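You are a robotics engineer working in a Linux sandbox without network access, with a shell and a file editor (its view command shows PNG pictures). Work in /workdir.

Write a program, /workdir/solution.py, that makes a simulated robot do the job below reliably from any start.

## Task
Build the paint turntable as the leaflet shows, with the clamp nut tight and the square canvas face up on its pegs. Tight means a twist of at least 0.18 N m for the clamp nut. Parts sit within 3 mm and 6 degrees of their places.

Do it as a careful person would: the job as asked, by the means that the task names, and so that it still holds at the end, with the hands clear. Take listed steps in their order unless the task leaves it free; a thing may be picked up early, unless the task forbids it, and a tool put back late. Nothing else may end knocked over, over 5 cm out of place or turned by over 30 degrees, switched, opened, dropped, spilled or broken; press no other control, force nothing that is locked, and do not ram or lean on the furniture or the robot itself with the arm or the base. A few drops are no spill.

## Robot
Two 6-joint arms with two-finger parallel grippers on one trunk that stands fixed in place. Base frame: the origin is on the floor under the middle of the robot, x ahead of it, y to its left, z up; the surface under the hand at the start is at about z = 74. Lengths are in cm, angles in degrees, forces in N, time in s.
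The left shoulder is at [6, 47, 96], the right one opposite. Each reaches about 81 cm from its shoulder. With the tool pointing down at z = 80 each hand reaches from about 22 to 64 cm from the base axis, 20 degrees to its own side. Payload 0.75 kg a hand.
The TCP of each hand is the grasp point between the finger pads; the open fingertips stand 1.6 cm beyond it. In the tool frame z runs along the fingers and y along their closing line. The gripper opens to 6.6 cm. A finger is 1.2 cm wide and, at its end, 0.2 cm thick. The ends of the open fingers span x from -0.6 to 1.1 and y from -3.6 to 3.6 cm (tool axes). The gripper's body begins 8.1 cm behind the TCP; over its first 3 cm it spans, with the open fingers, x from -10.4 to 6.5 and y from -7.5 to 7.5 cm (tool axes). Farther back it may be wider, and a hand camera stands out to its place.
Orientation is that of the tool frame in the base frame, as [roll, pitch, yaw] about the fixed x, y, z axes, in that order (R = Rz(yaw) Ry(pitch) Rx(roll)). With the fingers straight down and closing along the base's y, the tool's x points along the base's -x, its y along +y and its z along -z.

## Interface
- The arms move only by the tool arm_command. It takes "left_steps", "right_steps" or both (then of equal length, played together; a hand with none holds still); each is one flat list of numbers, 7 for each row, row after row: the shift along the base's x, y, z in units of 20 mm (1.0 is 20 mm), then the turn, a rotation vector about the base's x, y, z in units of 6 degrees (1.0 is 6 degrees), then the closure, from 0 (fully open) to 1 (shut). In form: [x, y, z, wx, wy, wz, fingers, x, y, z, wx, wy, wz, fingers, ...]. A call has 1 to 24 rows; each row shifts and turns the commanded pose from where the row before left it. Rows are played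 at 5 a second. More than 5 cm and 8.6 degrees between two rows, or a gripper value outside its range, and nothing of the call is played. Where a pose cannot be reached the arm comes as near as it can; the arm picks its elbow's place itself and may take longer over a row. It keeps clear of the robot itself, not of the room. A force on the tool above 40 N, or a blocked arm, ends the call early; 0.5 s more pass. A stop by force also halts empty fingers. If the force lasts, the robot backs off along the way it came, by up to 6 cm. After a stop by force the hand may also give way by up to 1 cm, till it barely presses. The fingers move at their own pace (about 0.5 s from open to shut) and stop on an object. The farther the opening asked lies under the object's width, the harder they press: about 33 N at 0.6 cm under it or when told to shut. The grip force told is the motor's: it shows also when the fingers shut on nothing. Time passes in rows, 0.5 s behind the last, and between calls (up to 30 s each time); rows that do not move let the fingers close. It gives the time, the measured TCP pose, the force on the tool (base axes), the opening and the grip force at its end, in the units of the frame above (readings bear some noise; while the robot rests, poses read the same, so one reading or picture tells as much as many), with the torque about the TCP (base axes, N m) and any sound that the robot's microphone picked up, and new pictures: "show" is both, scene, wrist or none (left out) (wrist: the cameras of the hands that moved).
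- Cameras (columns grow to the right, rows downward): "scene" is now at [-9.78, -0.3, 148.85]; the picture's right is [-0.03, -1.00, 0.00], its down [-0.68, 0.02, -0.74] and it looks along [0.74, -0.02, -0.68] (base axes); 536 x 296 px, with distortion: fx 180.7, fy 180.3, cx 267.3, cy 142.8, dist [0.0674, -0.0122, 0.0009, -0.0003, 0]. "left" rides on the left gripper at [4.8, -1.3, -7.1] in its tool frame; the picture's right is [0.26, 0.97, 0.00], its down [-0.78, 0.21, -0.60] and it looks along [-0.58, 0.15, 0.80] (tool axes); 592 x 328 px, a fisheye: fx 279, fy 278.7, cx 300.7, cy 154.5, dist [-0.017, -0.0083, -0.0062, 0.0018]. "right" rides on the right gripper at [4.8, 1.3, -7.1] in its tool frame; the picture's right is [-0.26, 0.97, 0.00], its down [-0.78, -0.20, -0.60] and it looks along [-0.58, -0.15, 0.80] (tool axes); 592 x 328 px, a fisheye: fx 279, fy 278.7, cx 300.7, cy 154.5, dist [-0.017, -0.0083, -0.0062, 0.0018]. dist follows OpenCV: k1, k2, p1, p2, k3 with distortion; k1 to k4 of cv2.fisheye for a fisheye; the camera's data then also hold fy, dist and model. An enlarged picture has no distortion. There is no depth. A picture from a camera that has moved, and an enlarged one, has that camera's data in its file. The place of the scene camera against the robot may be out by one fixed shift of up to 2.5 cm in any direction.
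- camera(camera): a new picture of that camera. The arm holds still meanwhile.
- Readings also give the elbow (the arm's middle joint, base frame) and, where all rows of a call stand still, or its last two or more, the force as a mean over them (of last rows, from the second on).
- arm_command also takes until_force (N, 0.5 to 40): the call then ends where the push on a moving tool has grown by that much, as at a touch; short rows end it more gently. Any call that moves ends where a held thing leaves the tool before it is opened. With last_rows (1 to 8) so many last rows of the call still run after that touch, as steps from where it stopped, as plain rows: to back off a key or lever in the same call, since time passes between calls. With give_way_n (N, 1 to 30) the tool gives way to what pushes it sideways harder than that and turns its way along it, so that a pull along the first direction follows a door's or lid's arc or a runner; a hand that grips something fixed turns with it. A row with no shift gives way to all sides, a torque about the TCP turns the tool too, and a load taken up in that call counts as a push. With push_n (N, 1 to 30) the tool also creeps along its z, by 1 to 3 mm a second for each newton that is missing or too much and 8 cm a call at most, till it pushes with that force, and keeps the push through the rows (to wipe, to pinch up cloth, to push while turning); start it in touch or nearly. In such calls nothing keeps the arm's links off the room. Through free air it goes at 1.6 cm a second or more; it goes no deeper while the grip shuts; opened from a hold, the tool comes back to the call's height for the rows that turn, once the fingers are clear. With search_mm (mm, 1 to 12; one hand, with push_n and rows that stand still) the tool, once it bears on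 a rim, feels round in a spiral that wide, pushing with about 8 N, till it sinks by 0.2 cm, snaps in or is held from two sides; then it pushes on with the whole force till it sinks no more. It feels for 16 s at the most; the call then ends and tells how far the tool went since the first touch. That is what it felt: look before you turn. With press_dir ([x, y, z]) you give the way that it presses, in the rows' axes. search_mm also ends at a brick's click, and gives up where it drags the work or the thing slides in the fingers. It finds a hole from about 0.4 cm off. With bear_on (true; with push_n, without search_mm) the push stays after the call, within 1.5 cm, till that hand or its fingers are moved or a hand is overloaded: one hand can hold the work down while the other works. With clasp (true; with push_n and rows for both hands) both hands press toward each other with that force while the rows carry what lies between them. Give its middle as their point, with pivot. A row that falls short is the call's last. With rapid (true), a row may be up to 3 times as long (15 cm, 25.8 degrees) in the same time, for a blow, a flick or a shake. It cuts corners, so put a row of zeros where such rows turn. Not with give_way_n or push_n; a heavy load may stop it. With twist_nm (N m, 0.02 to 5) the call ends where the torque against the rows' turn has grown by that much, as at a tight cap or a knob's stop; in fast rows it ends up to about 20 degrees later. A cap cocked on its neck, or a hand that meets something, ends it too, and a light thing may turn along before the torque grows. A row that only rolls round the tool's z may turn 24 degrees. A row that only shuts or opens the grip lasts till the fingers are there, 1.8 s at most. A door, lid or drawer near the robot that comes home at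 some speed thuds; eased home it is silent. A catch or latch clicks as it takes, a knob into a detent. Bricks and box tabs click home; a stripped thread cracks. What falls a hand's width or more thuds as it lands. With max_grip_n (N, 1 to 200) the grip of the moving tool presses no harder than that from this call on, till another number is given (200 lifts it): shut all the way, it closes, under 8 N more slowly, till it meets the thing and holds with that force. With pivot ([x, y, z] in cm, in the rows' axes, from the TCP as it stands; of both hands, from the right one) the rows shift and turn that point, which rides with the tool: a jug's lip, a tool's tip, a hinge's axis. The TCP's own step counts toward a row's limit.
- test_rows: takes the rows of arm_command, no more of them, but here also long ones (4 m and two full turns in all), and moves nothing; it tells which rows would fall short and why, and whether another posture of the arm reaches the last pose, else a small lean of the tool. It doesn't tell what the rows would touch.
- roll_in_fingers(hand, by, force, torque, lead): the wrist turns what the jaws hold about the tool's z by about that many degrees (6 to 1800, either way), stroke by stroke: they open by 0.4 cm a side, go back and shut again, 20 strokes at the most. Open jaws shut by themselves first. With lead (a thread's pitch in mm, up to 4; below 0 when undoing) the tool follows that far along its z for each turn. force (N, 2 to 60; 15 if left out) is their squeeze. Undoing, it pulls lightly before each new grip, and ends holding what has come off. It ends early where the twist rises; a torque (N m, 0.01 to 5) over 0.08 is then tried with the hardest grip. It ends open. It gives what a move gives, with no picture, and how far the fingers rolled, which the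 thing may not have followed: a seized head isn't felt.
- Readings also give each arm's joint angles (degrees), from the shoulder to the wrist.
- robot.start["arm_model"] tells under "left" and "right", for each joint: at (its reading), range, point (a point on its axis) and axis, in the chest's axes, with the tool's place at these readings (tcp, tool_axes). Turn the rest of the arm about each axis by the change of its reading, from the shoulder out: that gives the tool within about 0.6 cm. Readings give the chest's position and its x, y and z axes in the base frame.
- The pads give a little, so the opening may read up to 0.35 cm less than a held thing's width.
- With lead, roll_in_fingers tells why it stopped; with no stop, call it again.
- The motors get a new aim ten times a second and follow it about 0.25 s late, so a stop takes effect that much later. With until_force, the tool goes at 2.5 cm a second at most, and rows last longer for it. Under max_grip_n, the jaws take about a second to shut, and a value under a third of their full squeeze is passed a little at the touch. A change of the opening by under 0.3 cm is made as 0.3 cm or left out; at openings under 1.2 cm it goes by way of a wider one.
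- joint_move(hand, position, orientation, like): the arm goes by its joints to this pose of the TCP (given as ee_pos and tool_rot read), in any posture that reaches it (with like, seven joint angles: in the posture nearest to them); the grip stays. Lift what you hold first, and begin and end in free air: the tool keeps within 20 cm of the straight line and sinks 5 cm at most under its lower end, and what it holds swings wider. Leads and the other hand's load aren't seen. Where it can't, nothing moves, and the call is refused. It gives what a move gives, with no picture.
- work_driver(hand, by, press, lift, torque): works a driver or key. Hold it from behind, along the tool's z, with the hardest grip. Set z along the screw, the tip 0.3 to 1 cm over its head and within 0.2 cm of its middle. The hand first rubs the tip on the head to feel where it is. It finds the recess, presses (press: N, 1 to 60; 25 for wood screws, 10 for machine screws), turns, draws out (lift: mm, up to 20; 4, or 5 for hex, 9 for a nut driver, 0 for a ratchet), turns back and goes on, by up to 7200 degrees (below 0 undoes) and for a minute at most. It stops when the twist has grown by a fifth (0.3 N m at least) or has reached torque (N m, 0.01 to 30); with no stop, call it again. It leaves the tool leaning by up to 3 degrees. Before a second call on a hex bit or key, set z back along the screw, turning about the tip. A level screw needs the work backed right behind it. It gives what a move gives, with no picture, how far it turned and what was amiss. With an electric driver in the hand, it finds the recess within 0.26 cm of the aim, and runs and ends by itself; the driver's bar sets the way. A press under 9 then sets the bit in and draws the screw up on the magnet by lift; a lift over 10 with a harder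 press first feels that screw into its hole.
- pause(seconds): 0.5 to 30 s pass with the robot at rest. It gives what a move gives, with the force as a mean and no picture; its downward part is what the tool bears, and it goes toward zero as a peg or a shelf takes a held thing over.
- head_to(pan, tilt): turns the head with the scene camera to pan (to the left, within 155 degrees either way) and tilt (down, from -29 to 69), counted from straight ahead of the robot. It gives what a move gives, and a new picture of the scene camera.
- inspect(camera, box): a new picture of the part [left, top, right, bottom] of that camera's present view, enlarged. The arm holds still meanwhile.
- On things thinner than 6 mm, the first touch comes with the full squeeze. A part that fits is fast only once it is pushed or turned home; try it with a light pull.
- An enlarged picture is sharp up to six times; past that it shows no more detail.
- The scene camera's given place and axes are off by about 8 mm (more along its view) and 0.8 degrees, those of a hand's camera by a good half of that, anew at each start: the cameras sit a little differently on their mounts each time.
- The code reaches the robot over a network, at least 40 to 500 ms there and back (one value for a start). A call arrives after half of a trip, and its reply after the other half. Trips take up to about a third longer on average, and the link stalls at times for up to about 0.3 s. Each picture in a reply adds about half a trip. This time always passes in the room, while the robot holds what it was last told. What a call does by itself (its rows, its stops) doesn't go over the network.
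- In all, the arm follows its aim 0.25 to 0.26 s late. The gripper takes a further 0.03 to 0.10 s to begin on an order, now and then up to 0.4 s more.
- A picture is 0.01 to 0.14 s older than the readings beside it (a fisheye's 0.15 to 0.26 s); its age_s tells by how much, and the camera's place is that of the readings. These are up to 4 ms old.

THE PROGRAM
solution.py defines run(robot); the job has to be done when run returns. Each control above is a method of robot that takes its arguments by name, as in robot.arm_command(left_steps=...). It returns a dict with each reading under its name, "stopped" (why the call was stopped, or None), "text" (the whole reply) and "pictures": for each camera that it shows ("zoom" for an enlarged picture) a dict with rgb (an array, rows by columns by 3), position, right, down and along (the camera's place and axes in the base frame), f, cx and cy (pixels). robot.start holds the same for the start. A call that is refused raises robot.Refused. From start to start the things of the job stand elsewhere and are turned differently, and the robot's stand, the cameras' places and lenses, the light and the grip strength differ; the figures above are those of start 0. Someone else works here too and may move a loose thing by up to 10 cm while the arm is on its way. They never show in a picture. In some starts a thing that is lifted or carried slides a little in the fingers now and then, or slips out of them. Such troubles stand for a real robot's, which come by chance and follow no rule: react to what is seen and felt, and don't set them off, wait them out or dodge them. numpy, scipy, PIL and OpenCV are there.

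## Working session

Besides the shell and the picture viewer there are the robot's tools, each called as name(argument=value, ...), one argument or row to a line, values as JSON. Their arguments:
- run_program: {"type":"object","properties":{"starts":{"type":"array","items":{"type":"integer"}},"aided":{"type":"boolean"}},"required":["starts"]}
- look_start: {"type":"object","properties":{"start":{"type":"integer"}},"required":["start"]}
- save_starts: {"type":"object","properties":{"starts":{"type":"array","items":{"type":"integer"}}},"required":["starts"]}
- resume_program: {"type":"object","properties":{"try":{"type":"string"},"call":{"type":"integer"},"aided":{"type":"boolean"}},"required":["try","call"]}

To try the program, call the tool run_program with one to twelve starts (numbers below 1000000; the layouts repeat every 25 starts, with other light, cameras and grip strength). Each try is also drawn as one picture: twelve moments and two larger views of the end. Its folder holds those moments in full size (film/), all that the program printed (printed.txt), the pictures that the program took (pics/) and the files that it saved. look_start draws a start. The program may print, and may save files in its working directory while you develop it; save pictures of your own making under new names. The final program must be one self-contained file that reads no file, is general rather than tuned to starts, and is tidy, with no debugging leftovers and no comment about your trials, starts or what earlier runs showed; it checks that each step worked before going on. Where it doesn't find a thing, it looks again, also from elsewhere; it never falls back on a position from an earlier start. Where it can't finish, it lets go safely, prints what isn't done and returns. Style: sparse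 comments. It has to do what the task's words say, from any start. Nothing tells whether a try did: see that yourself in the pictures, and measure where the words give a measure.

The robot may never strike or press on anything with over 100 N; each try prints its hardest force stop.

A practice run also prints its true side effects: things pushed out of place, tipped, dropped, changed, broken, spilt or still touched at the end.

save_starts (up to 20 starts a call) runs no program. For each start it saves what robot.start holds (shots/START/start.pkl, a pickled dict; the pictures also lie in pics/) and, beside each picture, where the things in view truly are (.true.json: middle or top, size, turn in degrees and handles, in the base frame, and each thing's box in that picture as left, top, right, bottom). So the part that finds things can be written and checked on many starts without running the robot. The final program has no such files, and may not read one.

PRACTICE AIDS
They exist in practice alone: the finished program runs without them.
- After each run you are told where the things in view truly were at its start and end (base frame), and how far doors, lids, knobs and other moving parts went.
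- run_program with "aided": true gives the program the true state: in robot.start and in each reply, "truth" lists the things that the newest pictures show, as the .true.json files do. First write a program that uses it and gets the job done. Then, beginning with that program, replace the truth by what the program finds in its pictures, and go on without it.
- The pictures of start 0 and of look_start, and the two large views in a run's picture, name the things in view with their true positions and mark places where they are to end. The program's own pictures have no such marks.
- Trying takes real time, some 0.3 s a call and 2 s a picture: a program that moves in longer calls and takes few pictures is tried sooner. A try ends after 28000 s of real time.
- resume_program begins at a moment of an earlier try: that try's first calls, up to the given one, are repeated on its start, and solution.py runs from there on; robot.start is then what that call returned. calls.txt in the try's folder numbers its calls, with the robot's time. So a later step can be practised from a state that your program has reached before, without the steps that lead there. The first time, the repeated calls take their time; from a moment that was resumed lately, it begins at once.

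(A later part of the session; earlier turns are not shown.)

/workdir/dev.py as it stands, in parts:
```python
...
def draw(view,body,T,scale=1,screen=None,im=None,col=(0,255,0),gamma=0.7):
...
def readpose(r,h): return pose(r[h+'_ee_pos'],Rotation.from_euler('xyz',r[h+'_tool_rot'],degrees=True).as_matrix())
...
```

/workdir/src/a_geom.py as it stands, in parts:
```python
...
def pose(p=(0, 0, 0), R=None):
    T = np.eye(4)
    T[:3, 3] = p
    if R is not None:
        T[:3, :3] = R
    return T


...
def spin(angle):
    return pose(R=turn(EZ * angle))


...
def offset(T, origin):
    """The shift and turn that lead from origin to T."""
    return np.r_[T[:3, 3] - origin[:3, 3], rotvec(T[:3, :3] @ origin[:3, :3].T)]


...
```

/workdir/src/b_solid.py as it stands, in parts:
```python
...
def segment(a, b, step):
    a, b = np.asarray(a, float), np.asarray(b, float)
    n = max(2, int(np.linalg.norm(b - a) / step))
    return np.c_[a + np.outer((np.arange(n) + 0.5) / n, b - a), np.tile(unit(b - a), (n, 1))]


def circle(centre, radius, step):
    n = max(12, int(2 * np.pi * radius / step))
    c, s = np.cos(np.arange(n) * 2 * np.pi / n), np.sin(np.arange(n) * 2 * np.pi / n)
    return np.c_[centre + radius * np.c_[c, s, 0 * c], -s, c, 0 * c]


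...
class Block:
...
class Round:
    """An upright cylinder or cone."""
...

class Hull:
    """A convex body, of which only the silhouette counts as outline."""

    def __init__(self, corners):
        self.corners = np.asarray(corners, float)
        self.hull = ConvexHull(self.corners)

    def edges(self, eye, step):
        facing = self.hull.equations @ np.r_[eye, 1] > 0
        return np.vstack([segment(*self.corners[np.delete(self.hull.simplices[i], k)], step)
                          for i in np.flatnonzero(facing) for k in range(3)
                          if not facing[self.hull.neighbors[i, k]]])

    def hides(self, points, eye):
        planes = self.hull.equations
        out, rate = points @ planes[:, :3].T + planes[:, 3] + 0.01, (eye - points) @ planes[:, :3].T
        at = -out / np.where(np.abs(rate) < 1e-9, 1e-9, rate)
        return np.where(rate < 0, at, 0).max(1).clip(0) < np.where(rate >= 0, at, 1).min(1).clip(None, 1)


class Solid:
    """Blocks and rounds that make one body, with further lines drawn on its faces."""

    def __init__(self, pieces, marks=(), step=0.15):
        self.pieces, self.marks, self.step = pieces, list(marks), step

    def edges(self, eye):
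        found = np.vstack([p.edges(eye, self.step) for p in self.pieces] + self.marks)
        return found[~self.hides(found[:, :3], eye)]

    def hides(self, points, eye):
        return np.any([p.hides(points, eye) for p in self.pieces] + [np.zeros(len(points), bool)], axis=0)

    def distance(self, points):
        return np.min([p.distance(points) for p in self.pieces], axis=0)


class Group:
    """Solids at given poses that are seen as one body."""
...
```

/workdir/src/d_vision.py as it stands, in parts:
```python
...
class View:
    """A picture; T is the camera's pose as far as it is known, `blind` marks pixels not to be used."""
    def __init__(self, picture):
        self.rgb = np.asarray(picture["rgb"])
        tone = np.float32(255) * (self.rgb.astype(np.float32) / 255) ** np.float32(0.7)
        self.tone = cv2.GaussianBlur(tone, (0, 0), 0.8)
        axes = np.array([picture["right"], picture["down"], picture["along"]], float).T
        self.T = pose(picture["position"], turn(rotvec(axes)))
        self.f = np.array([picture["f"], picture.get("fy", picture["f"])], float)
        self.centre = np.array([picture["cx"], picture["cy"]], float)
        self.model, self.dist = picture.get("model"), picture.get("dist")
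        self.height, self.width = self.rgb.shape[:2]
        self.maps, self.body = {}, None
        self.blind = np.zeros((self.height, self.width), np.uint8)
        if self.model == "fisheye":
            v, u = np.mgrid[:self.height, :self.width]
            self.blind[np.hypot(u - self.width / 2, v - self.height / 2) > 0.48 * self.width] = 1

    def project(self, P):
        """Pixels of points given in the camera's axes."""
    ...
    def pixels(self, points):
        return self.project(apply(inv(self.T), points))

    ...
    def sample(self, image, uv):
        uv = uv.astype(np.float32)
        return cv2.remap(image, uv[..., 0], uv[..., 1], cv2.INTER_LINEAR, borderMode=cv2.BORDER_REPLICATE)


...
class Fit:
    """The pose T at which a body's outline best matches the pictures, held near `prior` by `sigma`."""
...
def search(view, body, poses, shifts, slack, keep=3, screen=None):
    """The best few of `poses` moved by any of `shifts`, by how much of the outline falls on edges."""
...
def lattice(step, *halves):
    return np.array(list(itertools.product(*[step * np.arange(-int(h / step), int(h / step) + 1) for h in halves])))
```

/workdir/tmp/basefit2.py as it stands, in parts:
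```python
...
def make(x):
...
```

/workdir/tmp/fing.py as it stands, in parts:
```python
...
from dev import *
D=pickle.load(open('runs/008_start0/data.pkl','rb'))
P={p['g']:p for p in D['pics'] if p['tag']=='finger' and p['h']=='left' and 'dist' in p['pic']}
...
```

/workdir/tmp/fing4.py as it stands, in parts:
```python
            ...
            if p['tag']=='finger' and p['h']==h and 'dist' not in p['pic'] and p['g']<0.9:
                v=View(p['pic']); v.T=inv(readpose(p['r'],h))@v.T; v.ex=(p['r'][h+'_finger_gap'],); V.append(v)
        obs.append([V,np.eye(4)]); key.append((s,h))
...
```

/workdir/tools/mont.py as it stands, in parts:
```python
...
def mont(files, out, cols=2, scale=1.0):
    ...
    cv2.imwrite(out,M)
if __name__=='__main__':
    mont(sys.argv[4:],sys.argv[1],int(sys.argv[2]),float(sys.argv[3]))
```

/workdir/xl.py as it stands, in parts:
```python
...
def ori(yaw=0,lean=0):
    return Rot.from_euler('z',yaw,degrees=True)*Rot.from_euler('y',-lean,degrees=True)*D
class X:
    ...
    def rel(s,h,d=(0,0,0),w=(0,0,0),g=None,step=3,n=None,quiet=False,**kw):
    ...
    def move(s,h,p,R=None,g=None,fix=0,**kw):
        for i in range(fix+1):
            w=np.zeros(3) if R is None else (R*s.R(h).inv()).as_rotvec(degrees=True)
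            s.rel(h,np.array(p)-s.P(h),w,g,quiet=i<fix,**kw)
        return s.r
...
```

View /workdir/tmp/m.png

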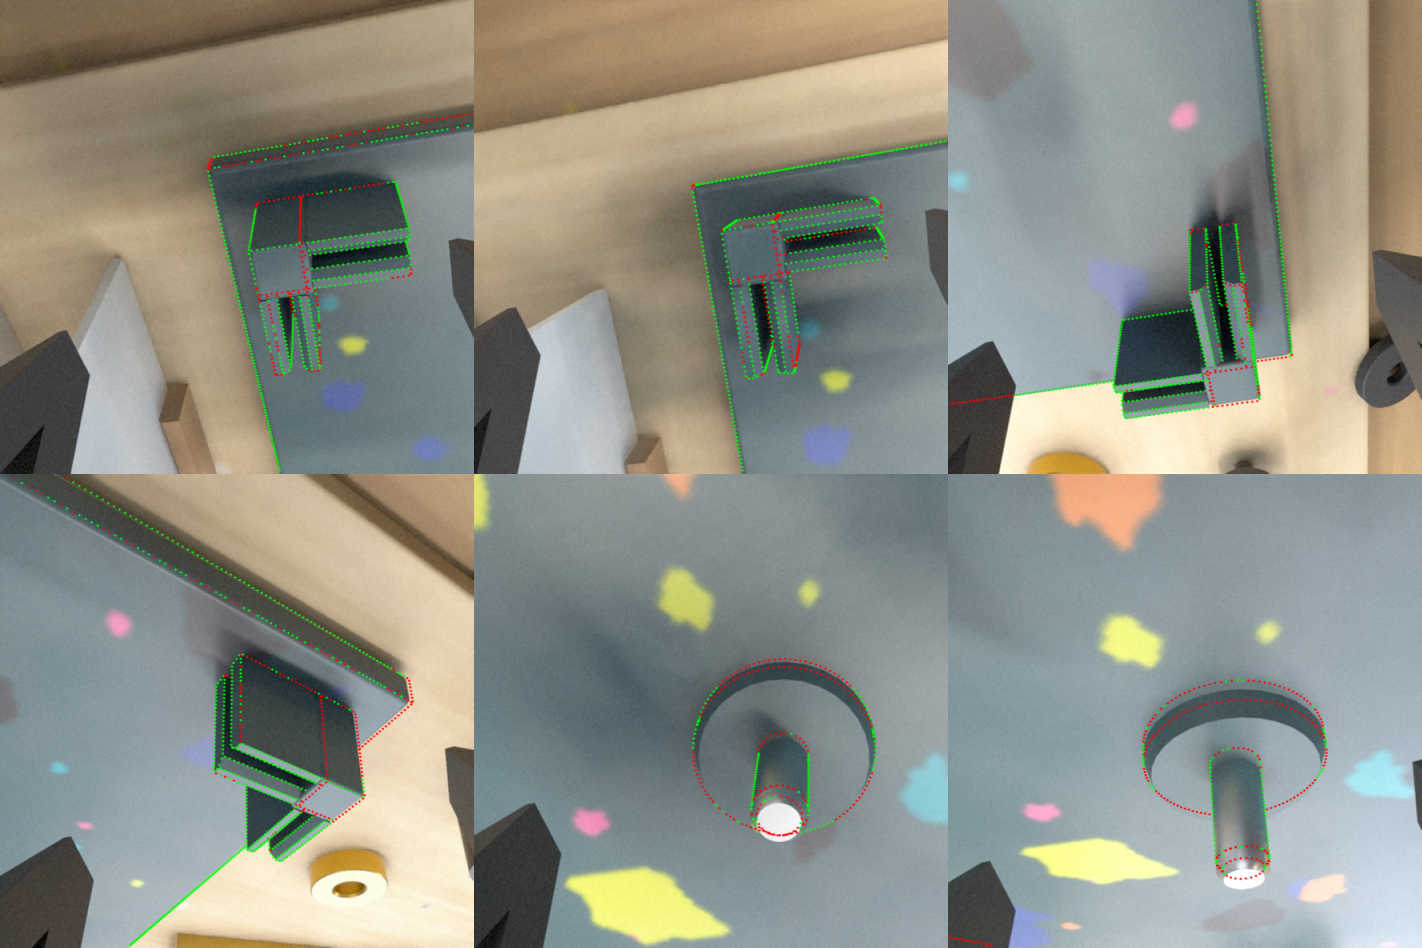

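```bash
cd /workdir; sed -n '1,19p' tmp/basefit2.py > tmp/b4.py; cat >> tmp/b4.py <<'E'
obs=pickle.load(open('tmp/bobs3.pkl','rb'))
x=[1.2,12.8,0.59,4.0,9.8,0.18,0.39,0.2,2.2,1.8,0.6,0.45,4.4,0.3]
ims=[draw(o[0][0],make(x),o[1],2.5) for o in obs[4:6]]
mont(ims,'tmp/m.png',1,1)
E
python3 tmp/b4.py
```

```text
(no output)
```

View /workdir/tmp/m.png

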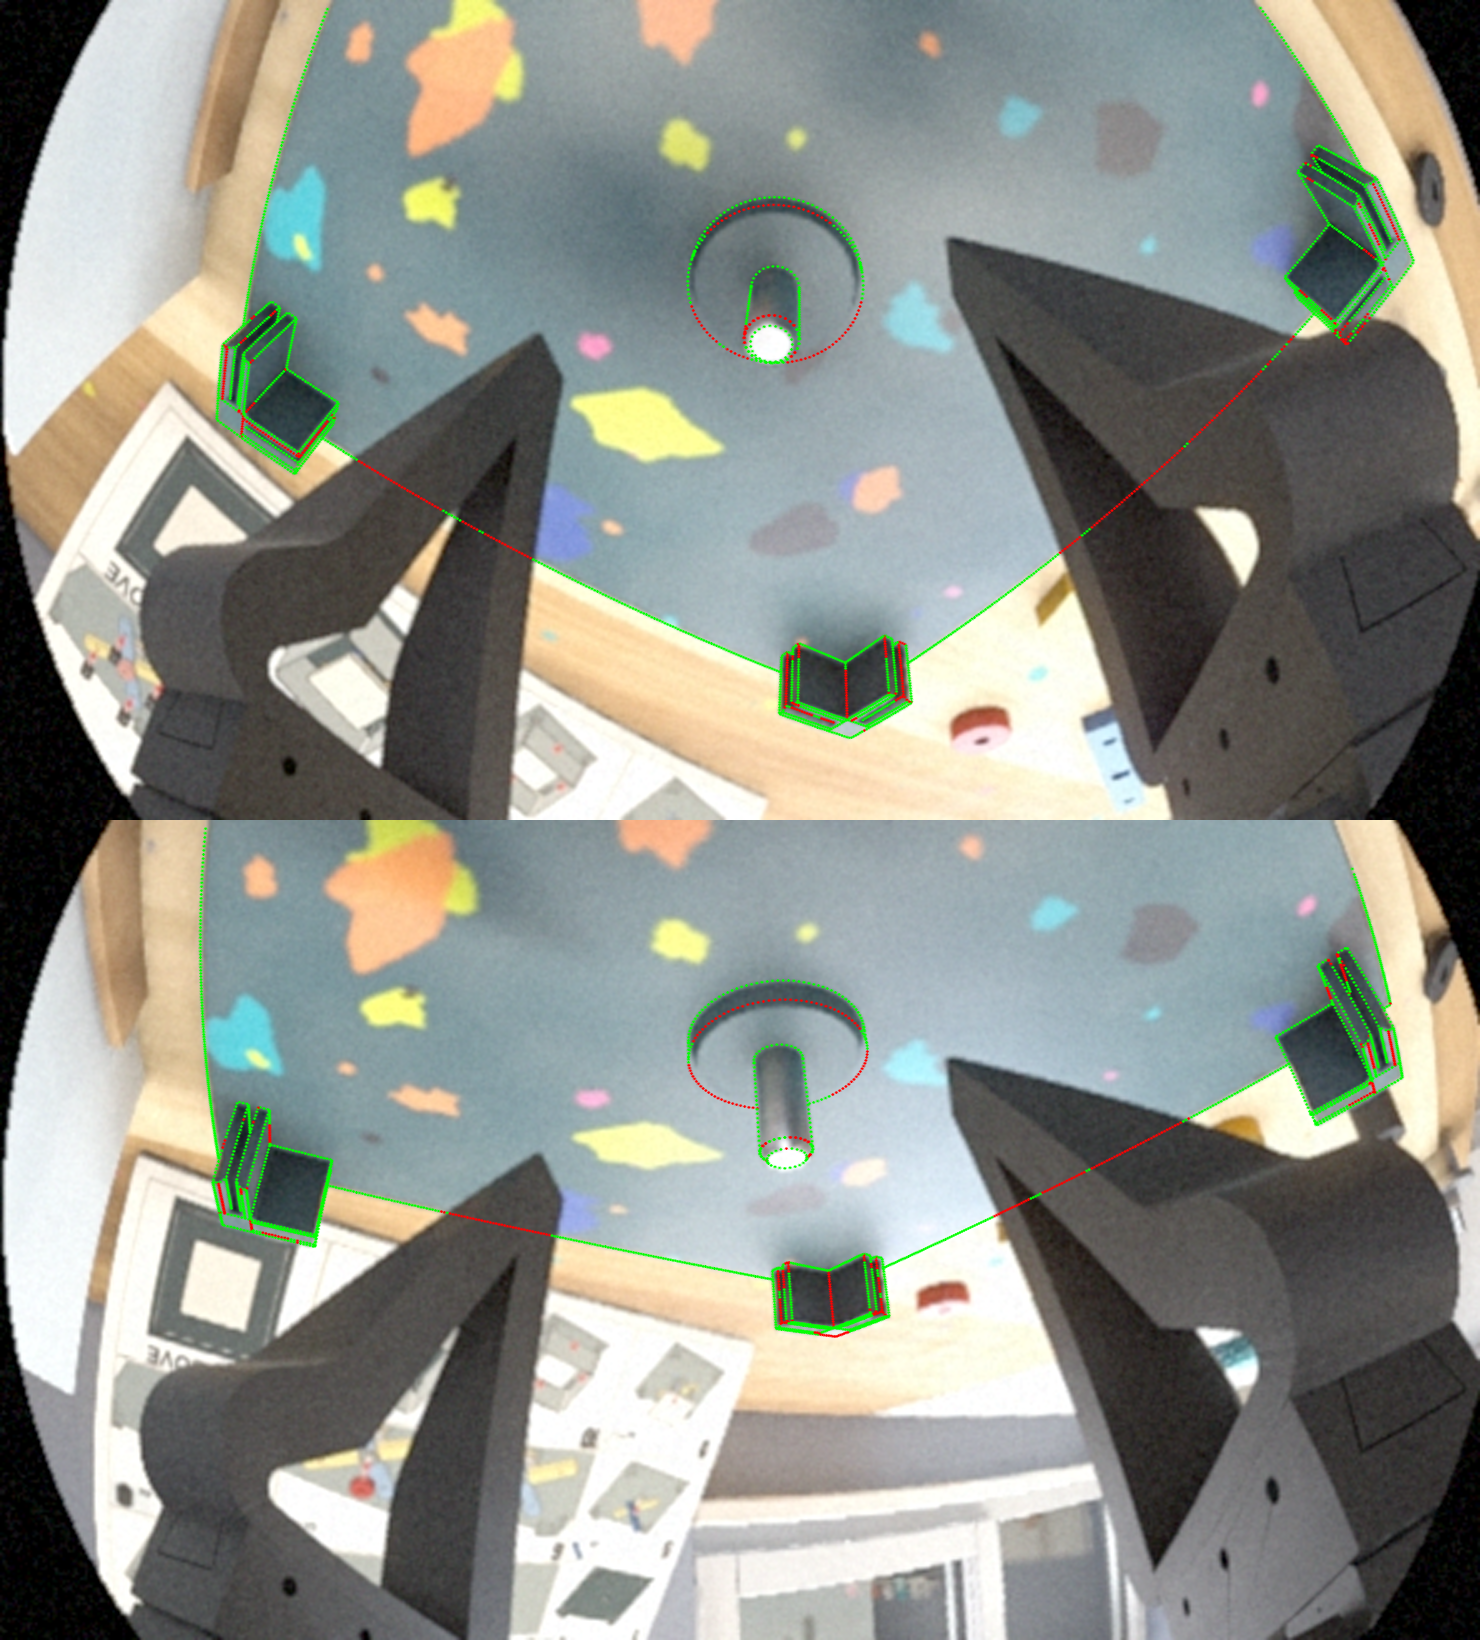

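```bash
cd /workdir; cat > tmp/zf.py <<'E'
import sys; sys.path.insert(0,'/workdir')
from dev import *
for s in (3,7):
    D=pickle.load(open(f'runs/009_start{s}/data.pkl','rb'))
    for p in D['pics'][:24]:
        vf,vz=View(p['fish']),View(p['pic'])
        v,u=np.mgrid[:vz.height,:vz.width]
        P=np.dstack([(u-vz.centre[0])/vz.f[0],(v-vz.centre[1])/vz.f[1],np.ones_like(u)])
        uv=vf.project(P@(vf.T[:3,:3].T@vz.T[:3,:3]).T)
        a=vf.sample(vf.tone,uv); b=cv2.GaussianBlur(vz.tone,(0,0),vz.f[0]/279*.8)
        g=lambda i:np.sqrt(np.hypot(cv2.Sobel(i,cv2.CV_32F,1,0),cv2.Sobel(i,cv2.CV_32F,0,1)).sum(2))
        a,b=g(a),g(b); W=np.eye(2,3,dtype=np.float32)
        try:
            c,W=cv2.findTransformECC(b,a,W,cv2.MOTION_AFFINE,(3,100,1e-5),None,15)
            d=W@[296,296,1]-296
            print(s,p['h'],p['tag'],'f',vz.f[0],'c',vz.centre,'shift deg',d/vz.f[0]/DEG,'scale',np.round([W[0,0],W[1,1],W[0,1],W[1,0]],3),round(c,2),'age',p['fish'].get('age_s'),p['pic'].get('age_s'),offset(vz.T,vf.T)*[1,1,1,57,57,57])
        except Exception as e: print('fail')
E
python3 tmp/zf.py
```

```text
3 right post f 793.9 c [330.7 476.3] shift deg [ 0.08 -0.29] scale [ 1.    0.99 -0.01 -0.  ] 0.87 age 0.214 0.23 [ 0.    0.   -0.01  0.02 -0.01 -0.  ]
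3 right post f 851.2 c [317.2 452. ] shift deg [-0.06 -0.13] scale [ 1.01  0.99  0.   -0.  ] 0.89 age 0.238 0.241 [-0.01  0.01 -0.01 -0.    0.01  0.01]
3 right post f 788.2 c [301.8 489.4] shift deg [-0.24 -0.24] scale [ 0.99  0.98  0.   -0.01] 0.92 age 0.218 0.241 [ 0.  0.  0.  0. -0. -0.]
3 right post f 777.1 c [330.9 515.1] shift deg [-0.13 -0.55] scale [ 0.99  1.   -0.   -0.  ] 0.89 age 0.231 0.234 [ 0.    0.   -0.01  0.    0.    0.  ]
3 right spindle f 903.1 c [357.3 483.5] shift deg [-0.04 -0.25] scale [ 0.99  0.98 -0.01 -0.01] 0.93 age 0.22 0.212 [ 0.  0.  0.  0. -0.  0.]
3 right spindle f 878.2 c [326.  554.2] shift deg [-0.03 -0.63] scale [ 1.    1.01 -0.01 -0.01] 0.92 age 0.222 0.235 [ 0.    0.   -0.01 -0.01 -0.01  0.02]
3 right canvas f 489.7 c [301.8 348.2] shift deg [-0.23 -0.41] scale [ 1.  1.  0. -0.] 0.94 age 0.218 0.221 [-0.01  0.   -0.01  0.    0.01 -0.  ]
3 right canvas f 487.4 c [303.2 348.1] shift deg [-0.04  0.02] scale [ 1.  1. -0. -0.] 0.94 age 0.237 0.239 [ 0.  0.  0.  0.  0. -0.]
3 right canvas f 489.7 c [301.8 348.2] shift deg [-0.19 -0.12] scale [ 1.  1.  0. -0.] 0.96 age 0.218 0.221 [ 0.01  0.    0.01 -0.   -0.01  0.01]
3 right canvas f 433.8 c [317.1 314. ] shift deg [-0.15 -0.23] scale [ 1.  1.  0. -0.] 0.91 age 0.235 0.238 [ 0.   -0.01  0.01 -0.01 -0.    0.01]
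3 right rack f 421.0 c [296.4 303.5] shift deg [0.04 0.02] scale [ 1.  1. -0.  0.] 0.91 age 0.222 0.225 [ 0.    0.    0.01  0.01 -0.01  0.  ]
3 right rack f 572.4 c [318.4 398.4] shift deg [-0.04 -0.46] scale [ 1.  1.  0. -0.] 0.91 age 0.23 0.233 [ 0.    0.   -0.01  0.    0.    0.01]
3 right rack f 360.5 c [313.  271.8] shift deg [-0.14 -0.05] scale [ 1.  1.  0. -0.] 0.92 age 0.223 0.215 [ 0.    0.    0.   -0.   -0.    0.02]
3 left thrust bearing f 1253.5 c [253.7 589.4] shift deg [-0.33 -0.36] scale [ 0.97  0.98 -0.01  0.  ] 0.91 age 0.229 0.208 [ 0.    0.    0.   -0.01 -0.01  0.  ]
3 left thrust bearing f 1260.0 c [263.9 580.2] shift deg [-0.21 -0.79] scale [ 0.98  1.02 -0.03  0.02] 0.89 age 0.203 0.216 [ 0.    0.01 -0.01  0.05 -0.05 -0.12]
3 left turntable hub f 850.0 c [279.9 455.1] shift deg [-0.19 -0.22] scale [1.   0.99 0.   0.  ] 0.92 age 0.21 0.226 [-0.02  0.01 -0.03  0.    0.    0.  ]
3 left turntable hub f 816.3 c [253.7 537.7] shift deg [-0.05 -0.54] scale [ 1.    1.02 -0.01  0.  ] 0.93 age 0.223 0.216 [ 0.    0.    0.    0.01 -0.01 -0.02]
3 left turntable arm f 480.9 c [288.4 342.8] shift deg [-0.07 -0.15] scale [1. 1. 0. 0.] 0.95 age 0.204 0.23 [0.   0.01 0.   0.   0.   0.  ]
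3 left turntable arm f 480.3 c [277.5 343.3] shift deg [-0.28 -0.23] scale [ 1.  1. -0.  0.] 0.94 age 0.229 0.222 [ 0.    0.    0.    0.01 -0.02 -0.03]
3 left turntable arm mid f 1086.5 c [263.  531.2] shift deg [-0.03 -0.56] scale [ 0.99  1.   -0.01 -0.  ] 0.91 age 0.223 0.226 [ 0.    0.   -0.01 -0.   -0.01 -0.  ]
3 left turntable arm f 480.7 c [285.7 342.9] shift deg [-0.08 -0.11] scale [1. 1. 0. 0.] 0.95 age 0.211 0.213 [ 0.    0.01 -0.01  0.03  0.   -0.01]
3 left turntable arm f 480.3 c [277.5 343.3] shift deg [ 0.02 -0.49] scale [ 0.99  1.   -0.    0.  ] 0.94 age 0.232 0.211 [ 0.    0.    0.    0.01 -0.01 -0.03]
3 left turntable arm mid f 1099.2 c [278.4 519.5] shift deg [-0.31 -0.32] scale [0.98 0.99 0.02 0.  ] 0.91 age 0.215 0.217 [ 0.    0.   -0.01  0.    0.    0.  ]
3 left thick washer f 1243.2 c [299.2 620.9] shift deg [-0.27 -0.01] scale [0.99 0.97 0.03 0.01] 0.85 age 0.233 0.212 [0.   0.   0.   0.01 0.   0.  ]
7 right post f 794.4 c [309.2 475.1] shift deg [-0.05 -0.34] scale [ 1.    0.99 -0.   -0.01] 0.88 age 0.192 0.209 [ 0.   -0.01 -0.02  0.01 -0.01 -0.  ]
7 right post f 848.8 c [320.9 459. ] shift deg [-0.07 -0.16] scale [ 1.    0.99  0.   -0.  ] 0.9 age 0.185 0.202 [ 0.    0.   -0.01 -0.   -0.   -0.  ]
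7 right post f 807.1 c [305.5 442.2] shift deg [-0.12 -0.58] scale [ 1.    1.    0.   -0.01] 0.91 age 0.204 0.188 [ 0.    0.   -0.01  0.02 -0.01 -0.  ]
7 right post f 777.6 c [327.3 515.1] shift deg [-0.04 -0.43] scale [ 1.  1. -0. -0.] 0.92 age 0.187 0.191 [ 0.    0.   -0.01  0.01 -0.01  0.01]
7 right spindle f 906.4 c [325.9 482.5] shift deg [-0.08 -0.4 ] scale [ 1.    0.99 -0.   -0.01] 0.94 age 0.213 0.197 [ 0.    0.   -0.01 -0.01  0.    0.  ]
7 right spindle f 875.8 c [337.7 554.3] shift deg [-0.15 -0.55] scale [ 1.  1. -0. -0.] 0.93 age 0.203 0.197 [ 0.    0.    0.   -0.   -0.01  0.01]
7 right canvas f 489.7 c [301.8 348.2] shift deg [-0.1  -0.72] scale [ 0.99  1.   -0.    0.  ] 0.9 age 0.197 0.214 [ 0.    0.   -0.02 -0.03 -0.   -0.  ]
7 right canvas f 489.7 c [301.8 348.2] shift deg [-0.09 -0.07] scale [ 1.  1. -0. -0.] 0.94 age 0.187 0.194 [ 0.  0.  0.  0. -0. -0.]
7 right canvas f 489.5 c [310.  348.6] shift deg [-0.08 -0.18] scale [ 1.  1. -0.  0.] 0.96 age 0.2 0.207 [ 0.01 -0.01  0.   -0.01 -0.01 -0.  ]
7 right canvas f 430.1 c [325.9 314.1] shift deg [-0.13 -0.03] scale [ 1.  1.  0. -0.] 0.92 age 0.185 0.202 [ 0.    0.    0.01 -0.   -0.01  0.  ]
7 right rack f 419.0 c [305.3 303.5] shift deg [-0.13 -0.05] scale [ 1.  1. -0. -0.] 0.92 age 0.191 0.208 [ 0.    0.    0.    0.01 -0.   -0.01]
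7 right rack f 572.7 c [315.5 398.3] shift deg [-0.05 -0.43] scale [ 1.  1. -0.  0.] 0.92 age 0.203 0.21 [ 0.    0.   -0.01 -0.   -0.02  0.02]
7 right rack f 360.6 c [310.4 271.8] shift deg [-0.11 -0.11] scale [ 1.  1. -0. -0.] 0.93 age 0.191 0.198 [ 0.    0.   -0.01 -0.01  0.   -0.  ]
7 left thrust bearing f 1278.6 c [274.  537.6] shift deg [-0.18 -0.57] scale [ 0.97  0.99 -0.   -0.01] 0.9 age 0.232 0.239 [ 0.    0.   -0.01 -0.01 -0.01 -0.  ]
7 left thrust bearing f 1262.6 c [263.5 575.8] shift deg [-0.62 -0.6 ] scale [ 1.    1.   -0.02  0.02] 0.8 age 0.231 0.225 [ 0.    0.01 -0.01  0.04 -0.02 -0.12]
7 left turntable hub f 841.2 c [279.8 479.3] shift deg [-0.05 -0.4 ] scale [ 1.    0.99 -0.    0.01] 0.93 age 0.225 0.242 [ 0.01  0.   -0.03  0.   -0.01 -0.01]
7 left turntable hub f 832.0 c [268.7 503.4] shift deg [-0.06 -0.23] scale [ 1.  1. -0.  0.] 0.95 age 0.227 0.234 [ 0.    0.01 -0.01  0.02 -0.   -0.06]
7 left turntable arm f 478.6 c [292.3 342.6] shift deg [-0.01 -0.22] scale [ 0.99  0.99 -0.    0.  ] 0.94 age 0.245 0.236 [ 0.    0.   -0.01 -0.   -0.01 -0.  ]
7 left turntable arm f 480.1 c [274.8 343.3] shift deg [-0.12 -0.54] scale [ 1.    1.01 -0.    0.  ] 0.92 age 0.242 0.226 [ 0.01  0.01 -0.01  0.02 -0.03 -0.06]
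7 left turntable arm mid f 1096.3 c [283.  527.7] shift deg [-0.05 -0.76] scale [ 0.99  0.99 -0.   -0.  ] 0.9 age 0.235 0.243 [ 0.    0.    0.   -0.   -0.01  0.  ]
7 left turntable arm f 480.9 c [288.4 342.8] shift deg [-0.11 -0.05] scale [1. 1. 0. 0.] 0.96 age 0.225 0.223 [ 0.    0.   -0.04  0.04  0.03 -0.01]
7 left turntable arm f 480.7 c [282.9 343.1] shift deg [-0.16 -0.32] scale [ 1.  1. -0. -0.] 0.94 age 0.235 0.219 [ 0.    0.    0.    0.01 -0.01 -0.02]
7 left turntable arm mid f 1099.2 c [265.  520.3] shift deg [-0.22 -0.75] scale [0.97 1.   0.01 0.01] 0.91 age 0.229 0.223 [ 0.    0.   -0.01 -0.   -0.   -0.  ]
7 left thick washer f 1262.6 c [248.5 570.9] shift deg [-0.19 -0.61] scale [ 0.98  1.   -0.01 -0.01] 0.92 age 0.218 0.225 [ 0.    0.    0.    0.   -0.01 -0.  ]
```

```bash
cd /workdir; cat > solution.py <<'E'
import sys; sys.path.insert(0,'/workdir')
from xl import *
def run(robot):
    x=X(robot); out=[]
    x.move('left',[25,45,110],D)
    h='right'
    x.move(h,[40,-10,98],ori(45,20),step=4)
    for d,w,step in (([0,0,-10],[0,0,0],3),([0,0,6],[0,0,0],3),([4,-4,0],[0,0,0],3),([0,0,-3],[0,0,0],1),([0,0,0],[0,0,30],3),([0.3,0.3,0],[0,0,0],3)):
        x.rel(h,d,w,step=step); t0=x.r['clock']; L=[]
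        for k in range(7):
            if k>=5: robot.pause(seconds=2)
            r=robot.inspect(camera=h,box=[196,20,396,220]) if k in (2,6) else robot.camera(camera=h)
            L.append((r['clock']-t0,list(r['pictures'].values())[0]))
        out.append(L)
    pickle.dump(out,open('data.pkl','wb'))
E
```

```text
(no output)
```

run_program(
  starts=[0],
)

```text
start 0: the program crashed; ended at 7 s after 4 calls; force stops 0; side effects: none; picture: runs/010_start0/film.png
truly, at the start (base frame, cm): thrust bearing middle [30.4, 17.9, 75.4], turned 171.0 degrees; turntable hub middle [40.3, 24.5, 77.5], turned -90.0 degrees; turntable arm middle [51.3, 28.6, 75.5], turned -80.0 degrees; turntable arm middle [56.8, 26.0, 75.5], turned -90.0 degrees; thick washer middle [43.8, 15.3, 75.1], turned 20.0 degrees; canvas peg middle [40.2, 19.5, 77.0], turned -88.0 degrees; canvas peg middle [61.5, 31.9, 77.0], turned -167.0 degrees; canvas peg middle [48.7, 14.2, 77.0], turned -155.0 degrees; canvas peg middle [29.1, 27.6, 77.0], turned 117.0 degrees; square canvas middle [45.8, -41.6, 82.5], turned -90.0 degrees; splash wall middle [45.8, -21.9, 80.4], turned 0.0 degrees; splash wall middle [45.8, -26.4, 80.4], turned 0.0 degrees; splash wall middle [45.8, -30.9, 80.4], turned 0.0 degrees; splash wall middle [45.8, -35.4, 80.4], turned 0.0 degrees; clamp nut middle [63.6, 27.0, 75.2], turned 63.0 degrees; turntable base middle [45.8, -4.0, 77.2], turned -90.0 degrees
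truly, at the end (base frame, cm): thrust bearing middle [30.4, 17.9, 75.4], turned 171.0 degrees; turntable hub middle [40.3, 24.5, 77.5], turned -90.0 degrees; turntable arm middle [51.3, 28.6, 75.5], turned -80.0 degrees; turntable arm middle [56.8, 26.0, 75.5], turned -90.0 degrees; thick washer middle [43.8, 15.3, 75.1], turned 20.0 degrees; canvas peg middle [40.2, 19.5, 77.0], turned -88.0 degrees; canvas peg middle [61.5, 31.9, 77.0], turned -167.0 degrees; canvas peg middle [48.7, 14.2, 77.0], turned -155.0 degrees; canvas peg middle [29.1, 27.6, 77.0], turned 117.0 degrees; square canvas middle [45.8, -41.6, 82.5], turned -90.0 degrees; splash wall middle [45.8, -21.9, 80.4], turned 0.0 degrees; splash wall middle [45.8, -26.4, 80.4], turned 0.0 degrees; splash wall middle [45.8, -30.9, 80.4], turned 0.0 degrees; splash wall middle [45.8, -35.4, 80.4], turned 0.0 degrees; clamp nut middle [63.6, 27.0, 75.2], turned 63.0 degrees; turntable base middle [45.8, -4.0, 77.2], turned -90.0 degrees
 left [25.13, 44.87, 110.51] [-179.4, 0.1, -179.6] F [1.7, 0.5, 0.9] T [-0.01, -0.08, 0.04] gap 6.59 0.1 t 3.2 None
 right [39.98, -9.99, 98.33] [179.6, 20.0, -134.8] F [0.4, 1.1, 1.5] T [-0.05, 0.03, 0.02] gap 6.59 0.1 t 5.4 None
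 right [39.91, -10.08, 88.56] [179.5, 20.2, -134.6] F [-0.2, -0.2, 0.7] T [-0.04, 0.06, 0.0] gap 6.59 0.1 t 6.9 None
Traceback (most recent call last):
  File "solution.py", line 13, in run
    L.append((r['clock']-t0,list(r['pictures'].values())[0]))
              ~^^^^^^^^^
KeyError: 'clock'
```

```bash
cd /workdir; sed -i "s/L.append((r\['clock'\]-t0,/print(r['text'][:200] if not out else '',list(r) if not out and k==0 else ''); L.append((k,/" solution.py; sed -i "s/print(r\['text'\]\[:200\] if not out else '',list(r) if not out and k==0 else '')/(out or k>2 or print(r['text'][:200],list(r)))/" solution.py; cat solution.py | tail -4
```

```text
            r=robot.inspect(camera=h,box=[196,20,396,220]) if k in (2,6) else robot.camera(camera=h)
            (out or k>2 or print(r['text'][:200],list(r))); L.append((k,list(r['pictures'].values())[0]))
        out.append(L)
    pickle.dump(out,open('data.pkl','wb'))
```

run_program(
  starts=[0],
  aided=true,
)

```text
start 0: the program ran to its end; ended at 60 s after 62 calls; force stops 0; side effects: none; picture: runs/011_start0/film.png
truly, at the start (base frame, cm): thrust bearing middle [30.4, 17.9, 75.4], turned 171.0 degrees; turntable hub middle [40.3, 24.5, 77.5], turned -90.0 degrees; turntable arm middle [51.3, 28.6, 75.5], turned -80.0 degrees; turntable arm middle [56.8, 26.0, 75.5], turned -90.0 degrees; thick washer middle [43.8, 15.3, 75.1], turned 20.0 degrees; canvas peg middle [40.2, 19.5, 77.0], turned -88.0 degrees; canvas peg middle [61.5, 31.9, 77.0], turned -167.0 degrees; canvas peg middle [48.7, 14.2, 77.0], turned -155.0 degrees; canvas peg middle [29.1, 27.6, 77.0], turned 117.0 degrees; square canvas middle [45.8, -41.6, 82.5], turned -90.0 degrees; splash wall middle [45.8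, -21.9, 80.4], turned 0.0 degrees; splash wall middle [45.8, -26.4, 80.4], turned 0.0 degrees; splash wall middle [45.8, -30.9, 80.4], turned 0.0 degrees; splash wall middle [45.8, -35.4, 80.4], turned 0.0 degrees; clamp nut middle [63.6, 27.0, 75.2], turned 63.0 degrees; turntable base middle [45.8, -4.0, 77.2], turned -90.0 degrees
truly, at the end (base frame, cm): thrust bearing middle [30.4, 17.9, 75.4], turned 171.0 degrees; turntable hub middle [40.3, 24.5, 77.5], turned -90.0 degrees; turntable arm middle [51.3, 28.6, 75.5], turned -80.0 degrees; turntable arm middle [56.8, 26.0, 75.5], turned -90.0 degrees; thick washer middle [43.8, 15.3, 75.1], turned 20.0 degrees; canvas peg middle [40.2, 19.5, 77.0], turned -88.0 degrees; canvas peg middle [61.5, 31.9, 77.0], turned -167.0 degrees; canvas peg middle [48.7, 14.2, 77.0], turned -155.0 degrees; canvas peg middle [29.1, 27.6, 77.0], turned 117.0 degrees; square canvas middle [45.8, -41.6, 82.5], turned -90.0 degrees; splash wall middle [45.8, -21.9, 80.4], turned 0.0 degrees; splash wall middle [45.8, -26.4, 80.4], turned 0.0 degrees; splash wall middle [45.8, -30.9, 80.4], turned 0.0 degrees; splash wall middle [45.8, -35.4, 80.4], turned 0.0 degrees; clamp nut middle [63.6, 27.0, 75.2], turned 63.0 degrees; turntable base middle [45.8, -4.0, 77.2], turned -90.0 degrees
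 left [25.13, 44.87, 110.51] [-179.4, 0.1, -179.6] F [1.7, 0.5, 0.9] T [-0.01, -0.08, 0.04] gap 6.59 0.1 t 3.2 None
 right [39.98, -9.99, 98.33] [179.6, 20.0, -134.8] F [0.4, 1.1, 1.5] T [-0.05, 0.03, 0.02] gap 6.59 0.1 t 5.4 None
 right [39.91, -10.08, 88.56] [179.5, 20.2, -134.6] F [-0.2, -0.2, 0.7] T [-0.04, 0.06, 0.0] gap 6.59 0.1 t 6.9 None
taken ['stopped', 'text', 'taken', 'truth', 'pictures']
taken ['stopped', 'text', 'taken', 'truth', 'pictures']
2.57 times; it has an f, cx and cy of its own ['stopped', 'text', '2.57 times; it has an f, cx and cy of its own', 'truth', 'pictures']
 right [39.7, -10.36, 92.74] [179.6, 18.3, -134.7] F [0.5, 0.2, -1.8] T [0.06, -0.04, 0.01] gap 6.59 0.1 t 15.8 None
 right [43.8, -14.38, 93.12] [179.5, 18.8, -135.0] F [0.0, 0.5, -0.8] T [-0.02, -0.04, 0.0] gap 6.59 0.2 t 24.7 None
 right [44.0, -14.17, 91.46] [179.5, 20.2, -135.0] F [0.2, 0.9, 1.5] T [-0.09, 0.06, -0.01] gap 6.59 0.1 t 33.8 None
 right [43.69, -14.16, 90.93] [178.8, 19.7, -105.2] F [-2.4, -2.6, -0.2] T [0.01, -0.08, 0.01] gap 6.59 0.1 t 43.1 None
 right [43.9, -13.91, 90.93] [178.4, 19.7, -105.1] F [-2.0, -1.7, -0.4] T [0.03, -0.08, -0.04] gap 6.59 0.0 t 51.9 None
```

```bash
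cd /workdir; cat runs/011_start0/calls.txt | head -16; cat > tmp/zf2.py <<'E'
import sys; sys.path.insert(0,'/workdir')
from dev import *
for L in pickle.load(open('runs/011_start0/data.pkl','rb')):
    vz=View(L[-1][1]); o=[]
    v,u=np.mgrid[:vz.height,:vz.width]
    P=np.dstack([(u-vz.centre[0])/vz.f[0],(v-vz.centre[1])/vz.f[1],np.ones_like(u)])
    for k,p in L[:-1]:
        vf=View(p); uv=vf.project(P)
        a=vf.sample(vf.tone,uv); b=cv2.GaussianBlur(vz.tone,(0,0),vz.f[0]/279*.8 if k!=2 else 0.1)
        g=lambda i:np.sqrt(np.hypot(cv2.Sobel(i,cv2.CV_32F,1,0),cv2.Sobel(i,cv2.CV_32F,0,1)).sum(2))[:380]
        a,b=g(a),g(b); W=np.eye(2,3,dtype=np.float32)
        c,W=cv2.findTransformECC(b,a,W,cv2.MOTION_TRANSLATION,(3,100,1e-5),None,15)
        o.append(W[:,2]/vz.f[0]/DEG)
    print(*o)
E
python3 tmp/zf2.py
```

```text
1 3.2 s arm_command
2 5.4 s arm_command
3 6.9 s arm_command
4 7.1 s camera
5 7.5 s camera
6 7.8 s inspect
7 8.1 s camera
8 8.4 s camera
9 11.3 s pause
10 11.5 s camera
11 14.3 s pause
12 14.6 s inspect
13 15.8 s arm_command
14 16.0 s camera
15 16.3 s camera
16 16.7 s inspect
[-0.29 -0.69] [-0.27 -0.59] [-0.19 -0.48] [-0.25 -0.53] [-0.24 -0.5 ] [-0.16 -0.27]
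[0.14 0.7 ] [0.12 0.63] [0.22 0.72] [0.09 0.54] [0.08 0.49] [-0.02  0.15]
[0.11 0.44] [0.05 0.41] [0.15 0.53] [0.03 0.37] [0.01 0.34] [-0.05  0.07]
[-0.17 -0.67] [-0.17 -0.65] [-0.06 -0.51] [-0.16 -0.58] [-0.15 -0.54] [-0.12 -0.29]
[-0.04  0.17] [-0.2   0.14] [-0.09  0.22] [-0.19  0.1 ] [-0.18  0.08] [-0.15 -0.03]
[-0.19  0.15] [-0.19  0.13] [-0.08  0.22] [-0.18  0.11] [-0.17  0.1 ] [-0.14 -0.  ]
```

```bash
cd /workdir
python3 - <<'E'
s=open('/workdir/src/b_solid.py').read()
a=s.index('class Hull:'); b=s.index('class Solid:')
s=s[:a]+'''class Hull:
    """A convex body; with `sharp` its creases count as outline, else only its silhouette."""

    def __init__(self, corners, sharp=False):
        self.corners, self.sharp = np.asarray(corners, float), sharp
        self.hull = ConvexHull(self.corners)

    def edges(self, eye, step):
        planes, beside = self.hull.equations, self.hull.neighbors
        facing = planes @ np.r_[eye, 1] > 0
        crease = (planes[:, None, :3] * planes[beside, :3]).sum(2) < 0.99
        drawn = ~facing[beside] | (self.sharp & crease & (beside > np.arange(len(planes))[:, None]))
        return np.vstack([segment(*self.corners[np.delete(self.hull.simplices[i], k)], step)
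                          for i, k in np.argwhere(drawn & facing[:, None])] + [np.zeros((0, 6))])

    def hides(self, points, eye):
        planes = self.hull.equations
        out, rate = points @ planes[:, :3].T + planes[:, 3] + 0.01, (eye - points) @ planes[:, :3].T
        at = -out / np.where(np.abs(rate) < 1e-9, 1e-9, rate)
        return np.where(rate < 0, at, 0).max(1).clip(0) < np.where(rate >= 0, at, 1).min(1).clip(None, 1)

    def distance(self, points):
        return (points @ self.hull.equations[:, :3].T + self.hull.equations[:, 3]).max(1)


'''+s[b:]
open('/workdir/src/b_solid.py','w').write(s)
s=open('/workdir/src/d_vision.py').read()
s=s.replace('''        if self.model == "fisheye":
            v, u =''','''        if self.model == "fisheye":
            self.centre -= 0.5
            v, u =''')
open('/workdir/src/d_vision.py','w').write(s)
E
cat > src/c_models.py <<'E'
# ---------------------------------------------------------------- the kit's parts and the gripper

PLATE, POST, BOSS, SPINDLE, SLOT = 1.2, 4.0, 1.8, 4.6, 12.8


def post_model():
    cheeks = [Hull([np.r_[(u, SLOT + side * v)[::way], z] for u in (9.8, 12.2)
                    for v, z in ((0.59, PLATE), (0.59, POST), (0.385, POST), (0.18, POST - 0.2), (0.18, PLATE))], True)
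              for side in (-1, 1) for way in (-1, 1)]
    return Solid([Block((12.21, 12.21, PLATE), (13.39, 13.39, POST))] + cheeks, step=0.25)


def finger_corners(gap, side):
    blade = [(-0.306, 0, 1.7), (0.7, 0, 1.7), (-0.289, 0.181, 1.7), (0.683, 0.181, 1.7),
             (-2.342, 0.567, -4), (1.3, 0.567, -4), (1.825, 2.694, -4), (-1.5, 2.694, -4)]
    root = [(x, u, z) for x, z in ((1.3, -2.2), (2.8, -3.3), (2.8, -8), (-3.3, -8), (-2.3, -3.8)) for u in (0.3, 3.2)]
    return [(np.array(piece) + [0, gap / 2 - 0.01, 0]) * [1, side, 1] for piece in (blade, root)]


class Fingers(Solid):
    """Both fingers in the tool's frame; only the blades' clean edges count as outline."""

    def __init__(self, gap):
        super().__init__([Hull(finger_corners(gap, side)[0]) for side in (-1, 1)], step=0.07)

    def edges(self, eye):
        found = super().edges(eye)
        return found[(found[:, 2] > -1.8) | ((found[:, 0] < 0) & (found[:, 2] > -3.9))]


PLATE_MODEL = Solid([Block((-14.47, -14.47, 0.3), (14.47, 14.47, PLATE - 0.03))], step=0.25)
SPINDLE_MODEL = Solid([Round(PLATE, BOSS, 2.2), Round(BOSS, 4.4, 0.6), Round(4.4, SPINDLE, 0.6, 0.46)], step=0.12)
POST_MODEL = post_model()
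BASE = Group([(PLATE_MODEL, pose()), (SPINDLE_MODEL, pose())] + [(POST_MODEL, spin(k * np.pi / 2)) for k in range(4)])


E
cat > tmp/mask.py <<'E'
import sys; sys.path.insert(0,'/workdir')
from dev import *
D=pickle.load(open('runs/008_start0/data.pkl','rb'))
def mount(D,h):
    V=[]
    for p in D['pics']:
        if p['tag']=='finger' and p['h']==h and 'dist' not in p['pic'] and p['g']<0.9:
            v=View(p['pic']); v.T=inv(readpose(p['r'],h))@v.T; v.body=Fingers(p['r'][h+'_finger_gap']); V.append(v)
    c=search(V[0],V[0].body,[np.eye(4)],lattice(0.12,1,.8,1),3,6)
    return max((Fit(V,None,T,[.4]*3+[.008]*3,(8,4),prior=np.eye(4)) for T in c),key=lambda f:f.score).T
if __name__=='__main__':
  ims=[]
  for h in ('left','right'):
    M=mount(D,h)
    for p in D['pics']:
        if p['tag']=='finger' and p['h']==h and 'dist' in p['pic']:
            v=View(p['pic']); v.T=inv(M)@inv(readpose(p['r'],h))@v.T; im=draw(v,None,None,1)
            for s in (-1,1):
                for c in finger_corners(p['r'][h+'_finger_gap'],s):
                    for u in v.pixels(Hull(c).edges(v.T[:3,3],0.05)[:,:3]): cv2.circle(im,tuple(int(k) for k in u),0,(0,255,0),-1)
            ims.append(im)
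  print(len(ims)); mont(ims[:9],'tmp/m.png',3,1)
E
python3 tmp/mask.py
```

```text
8
```

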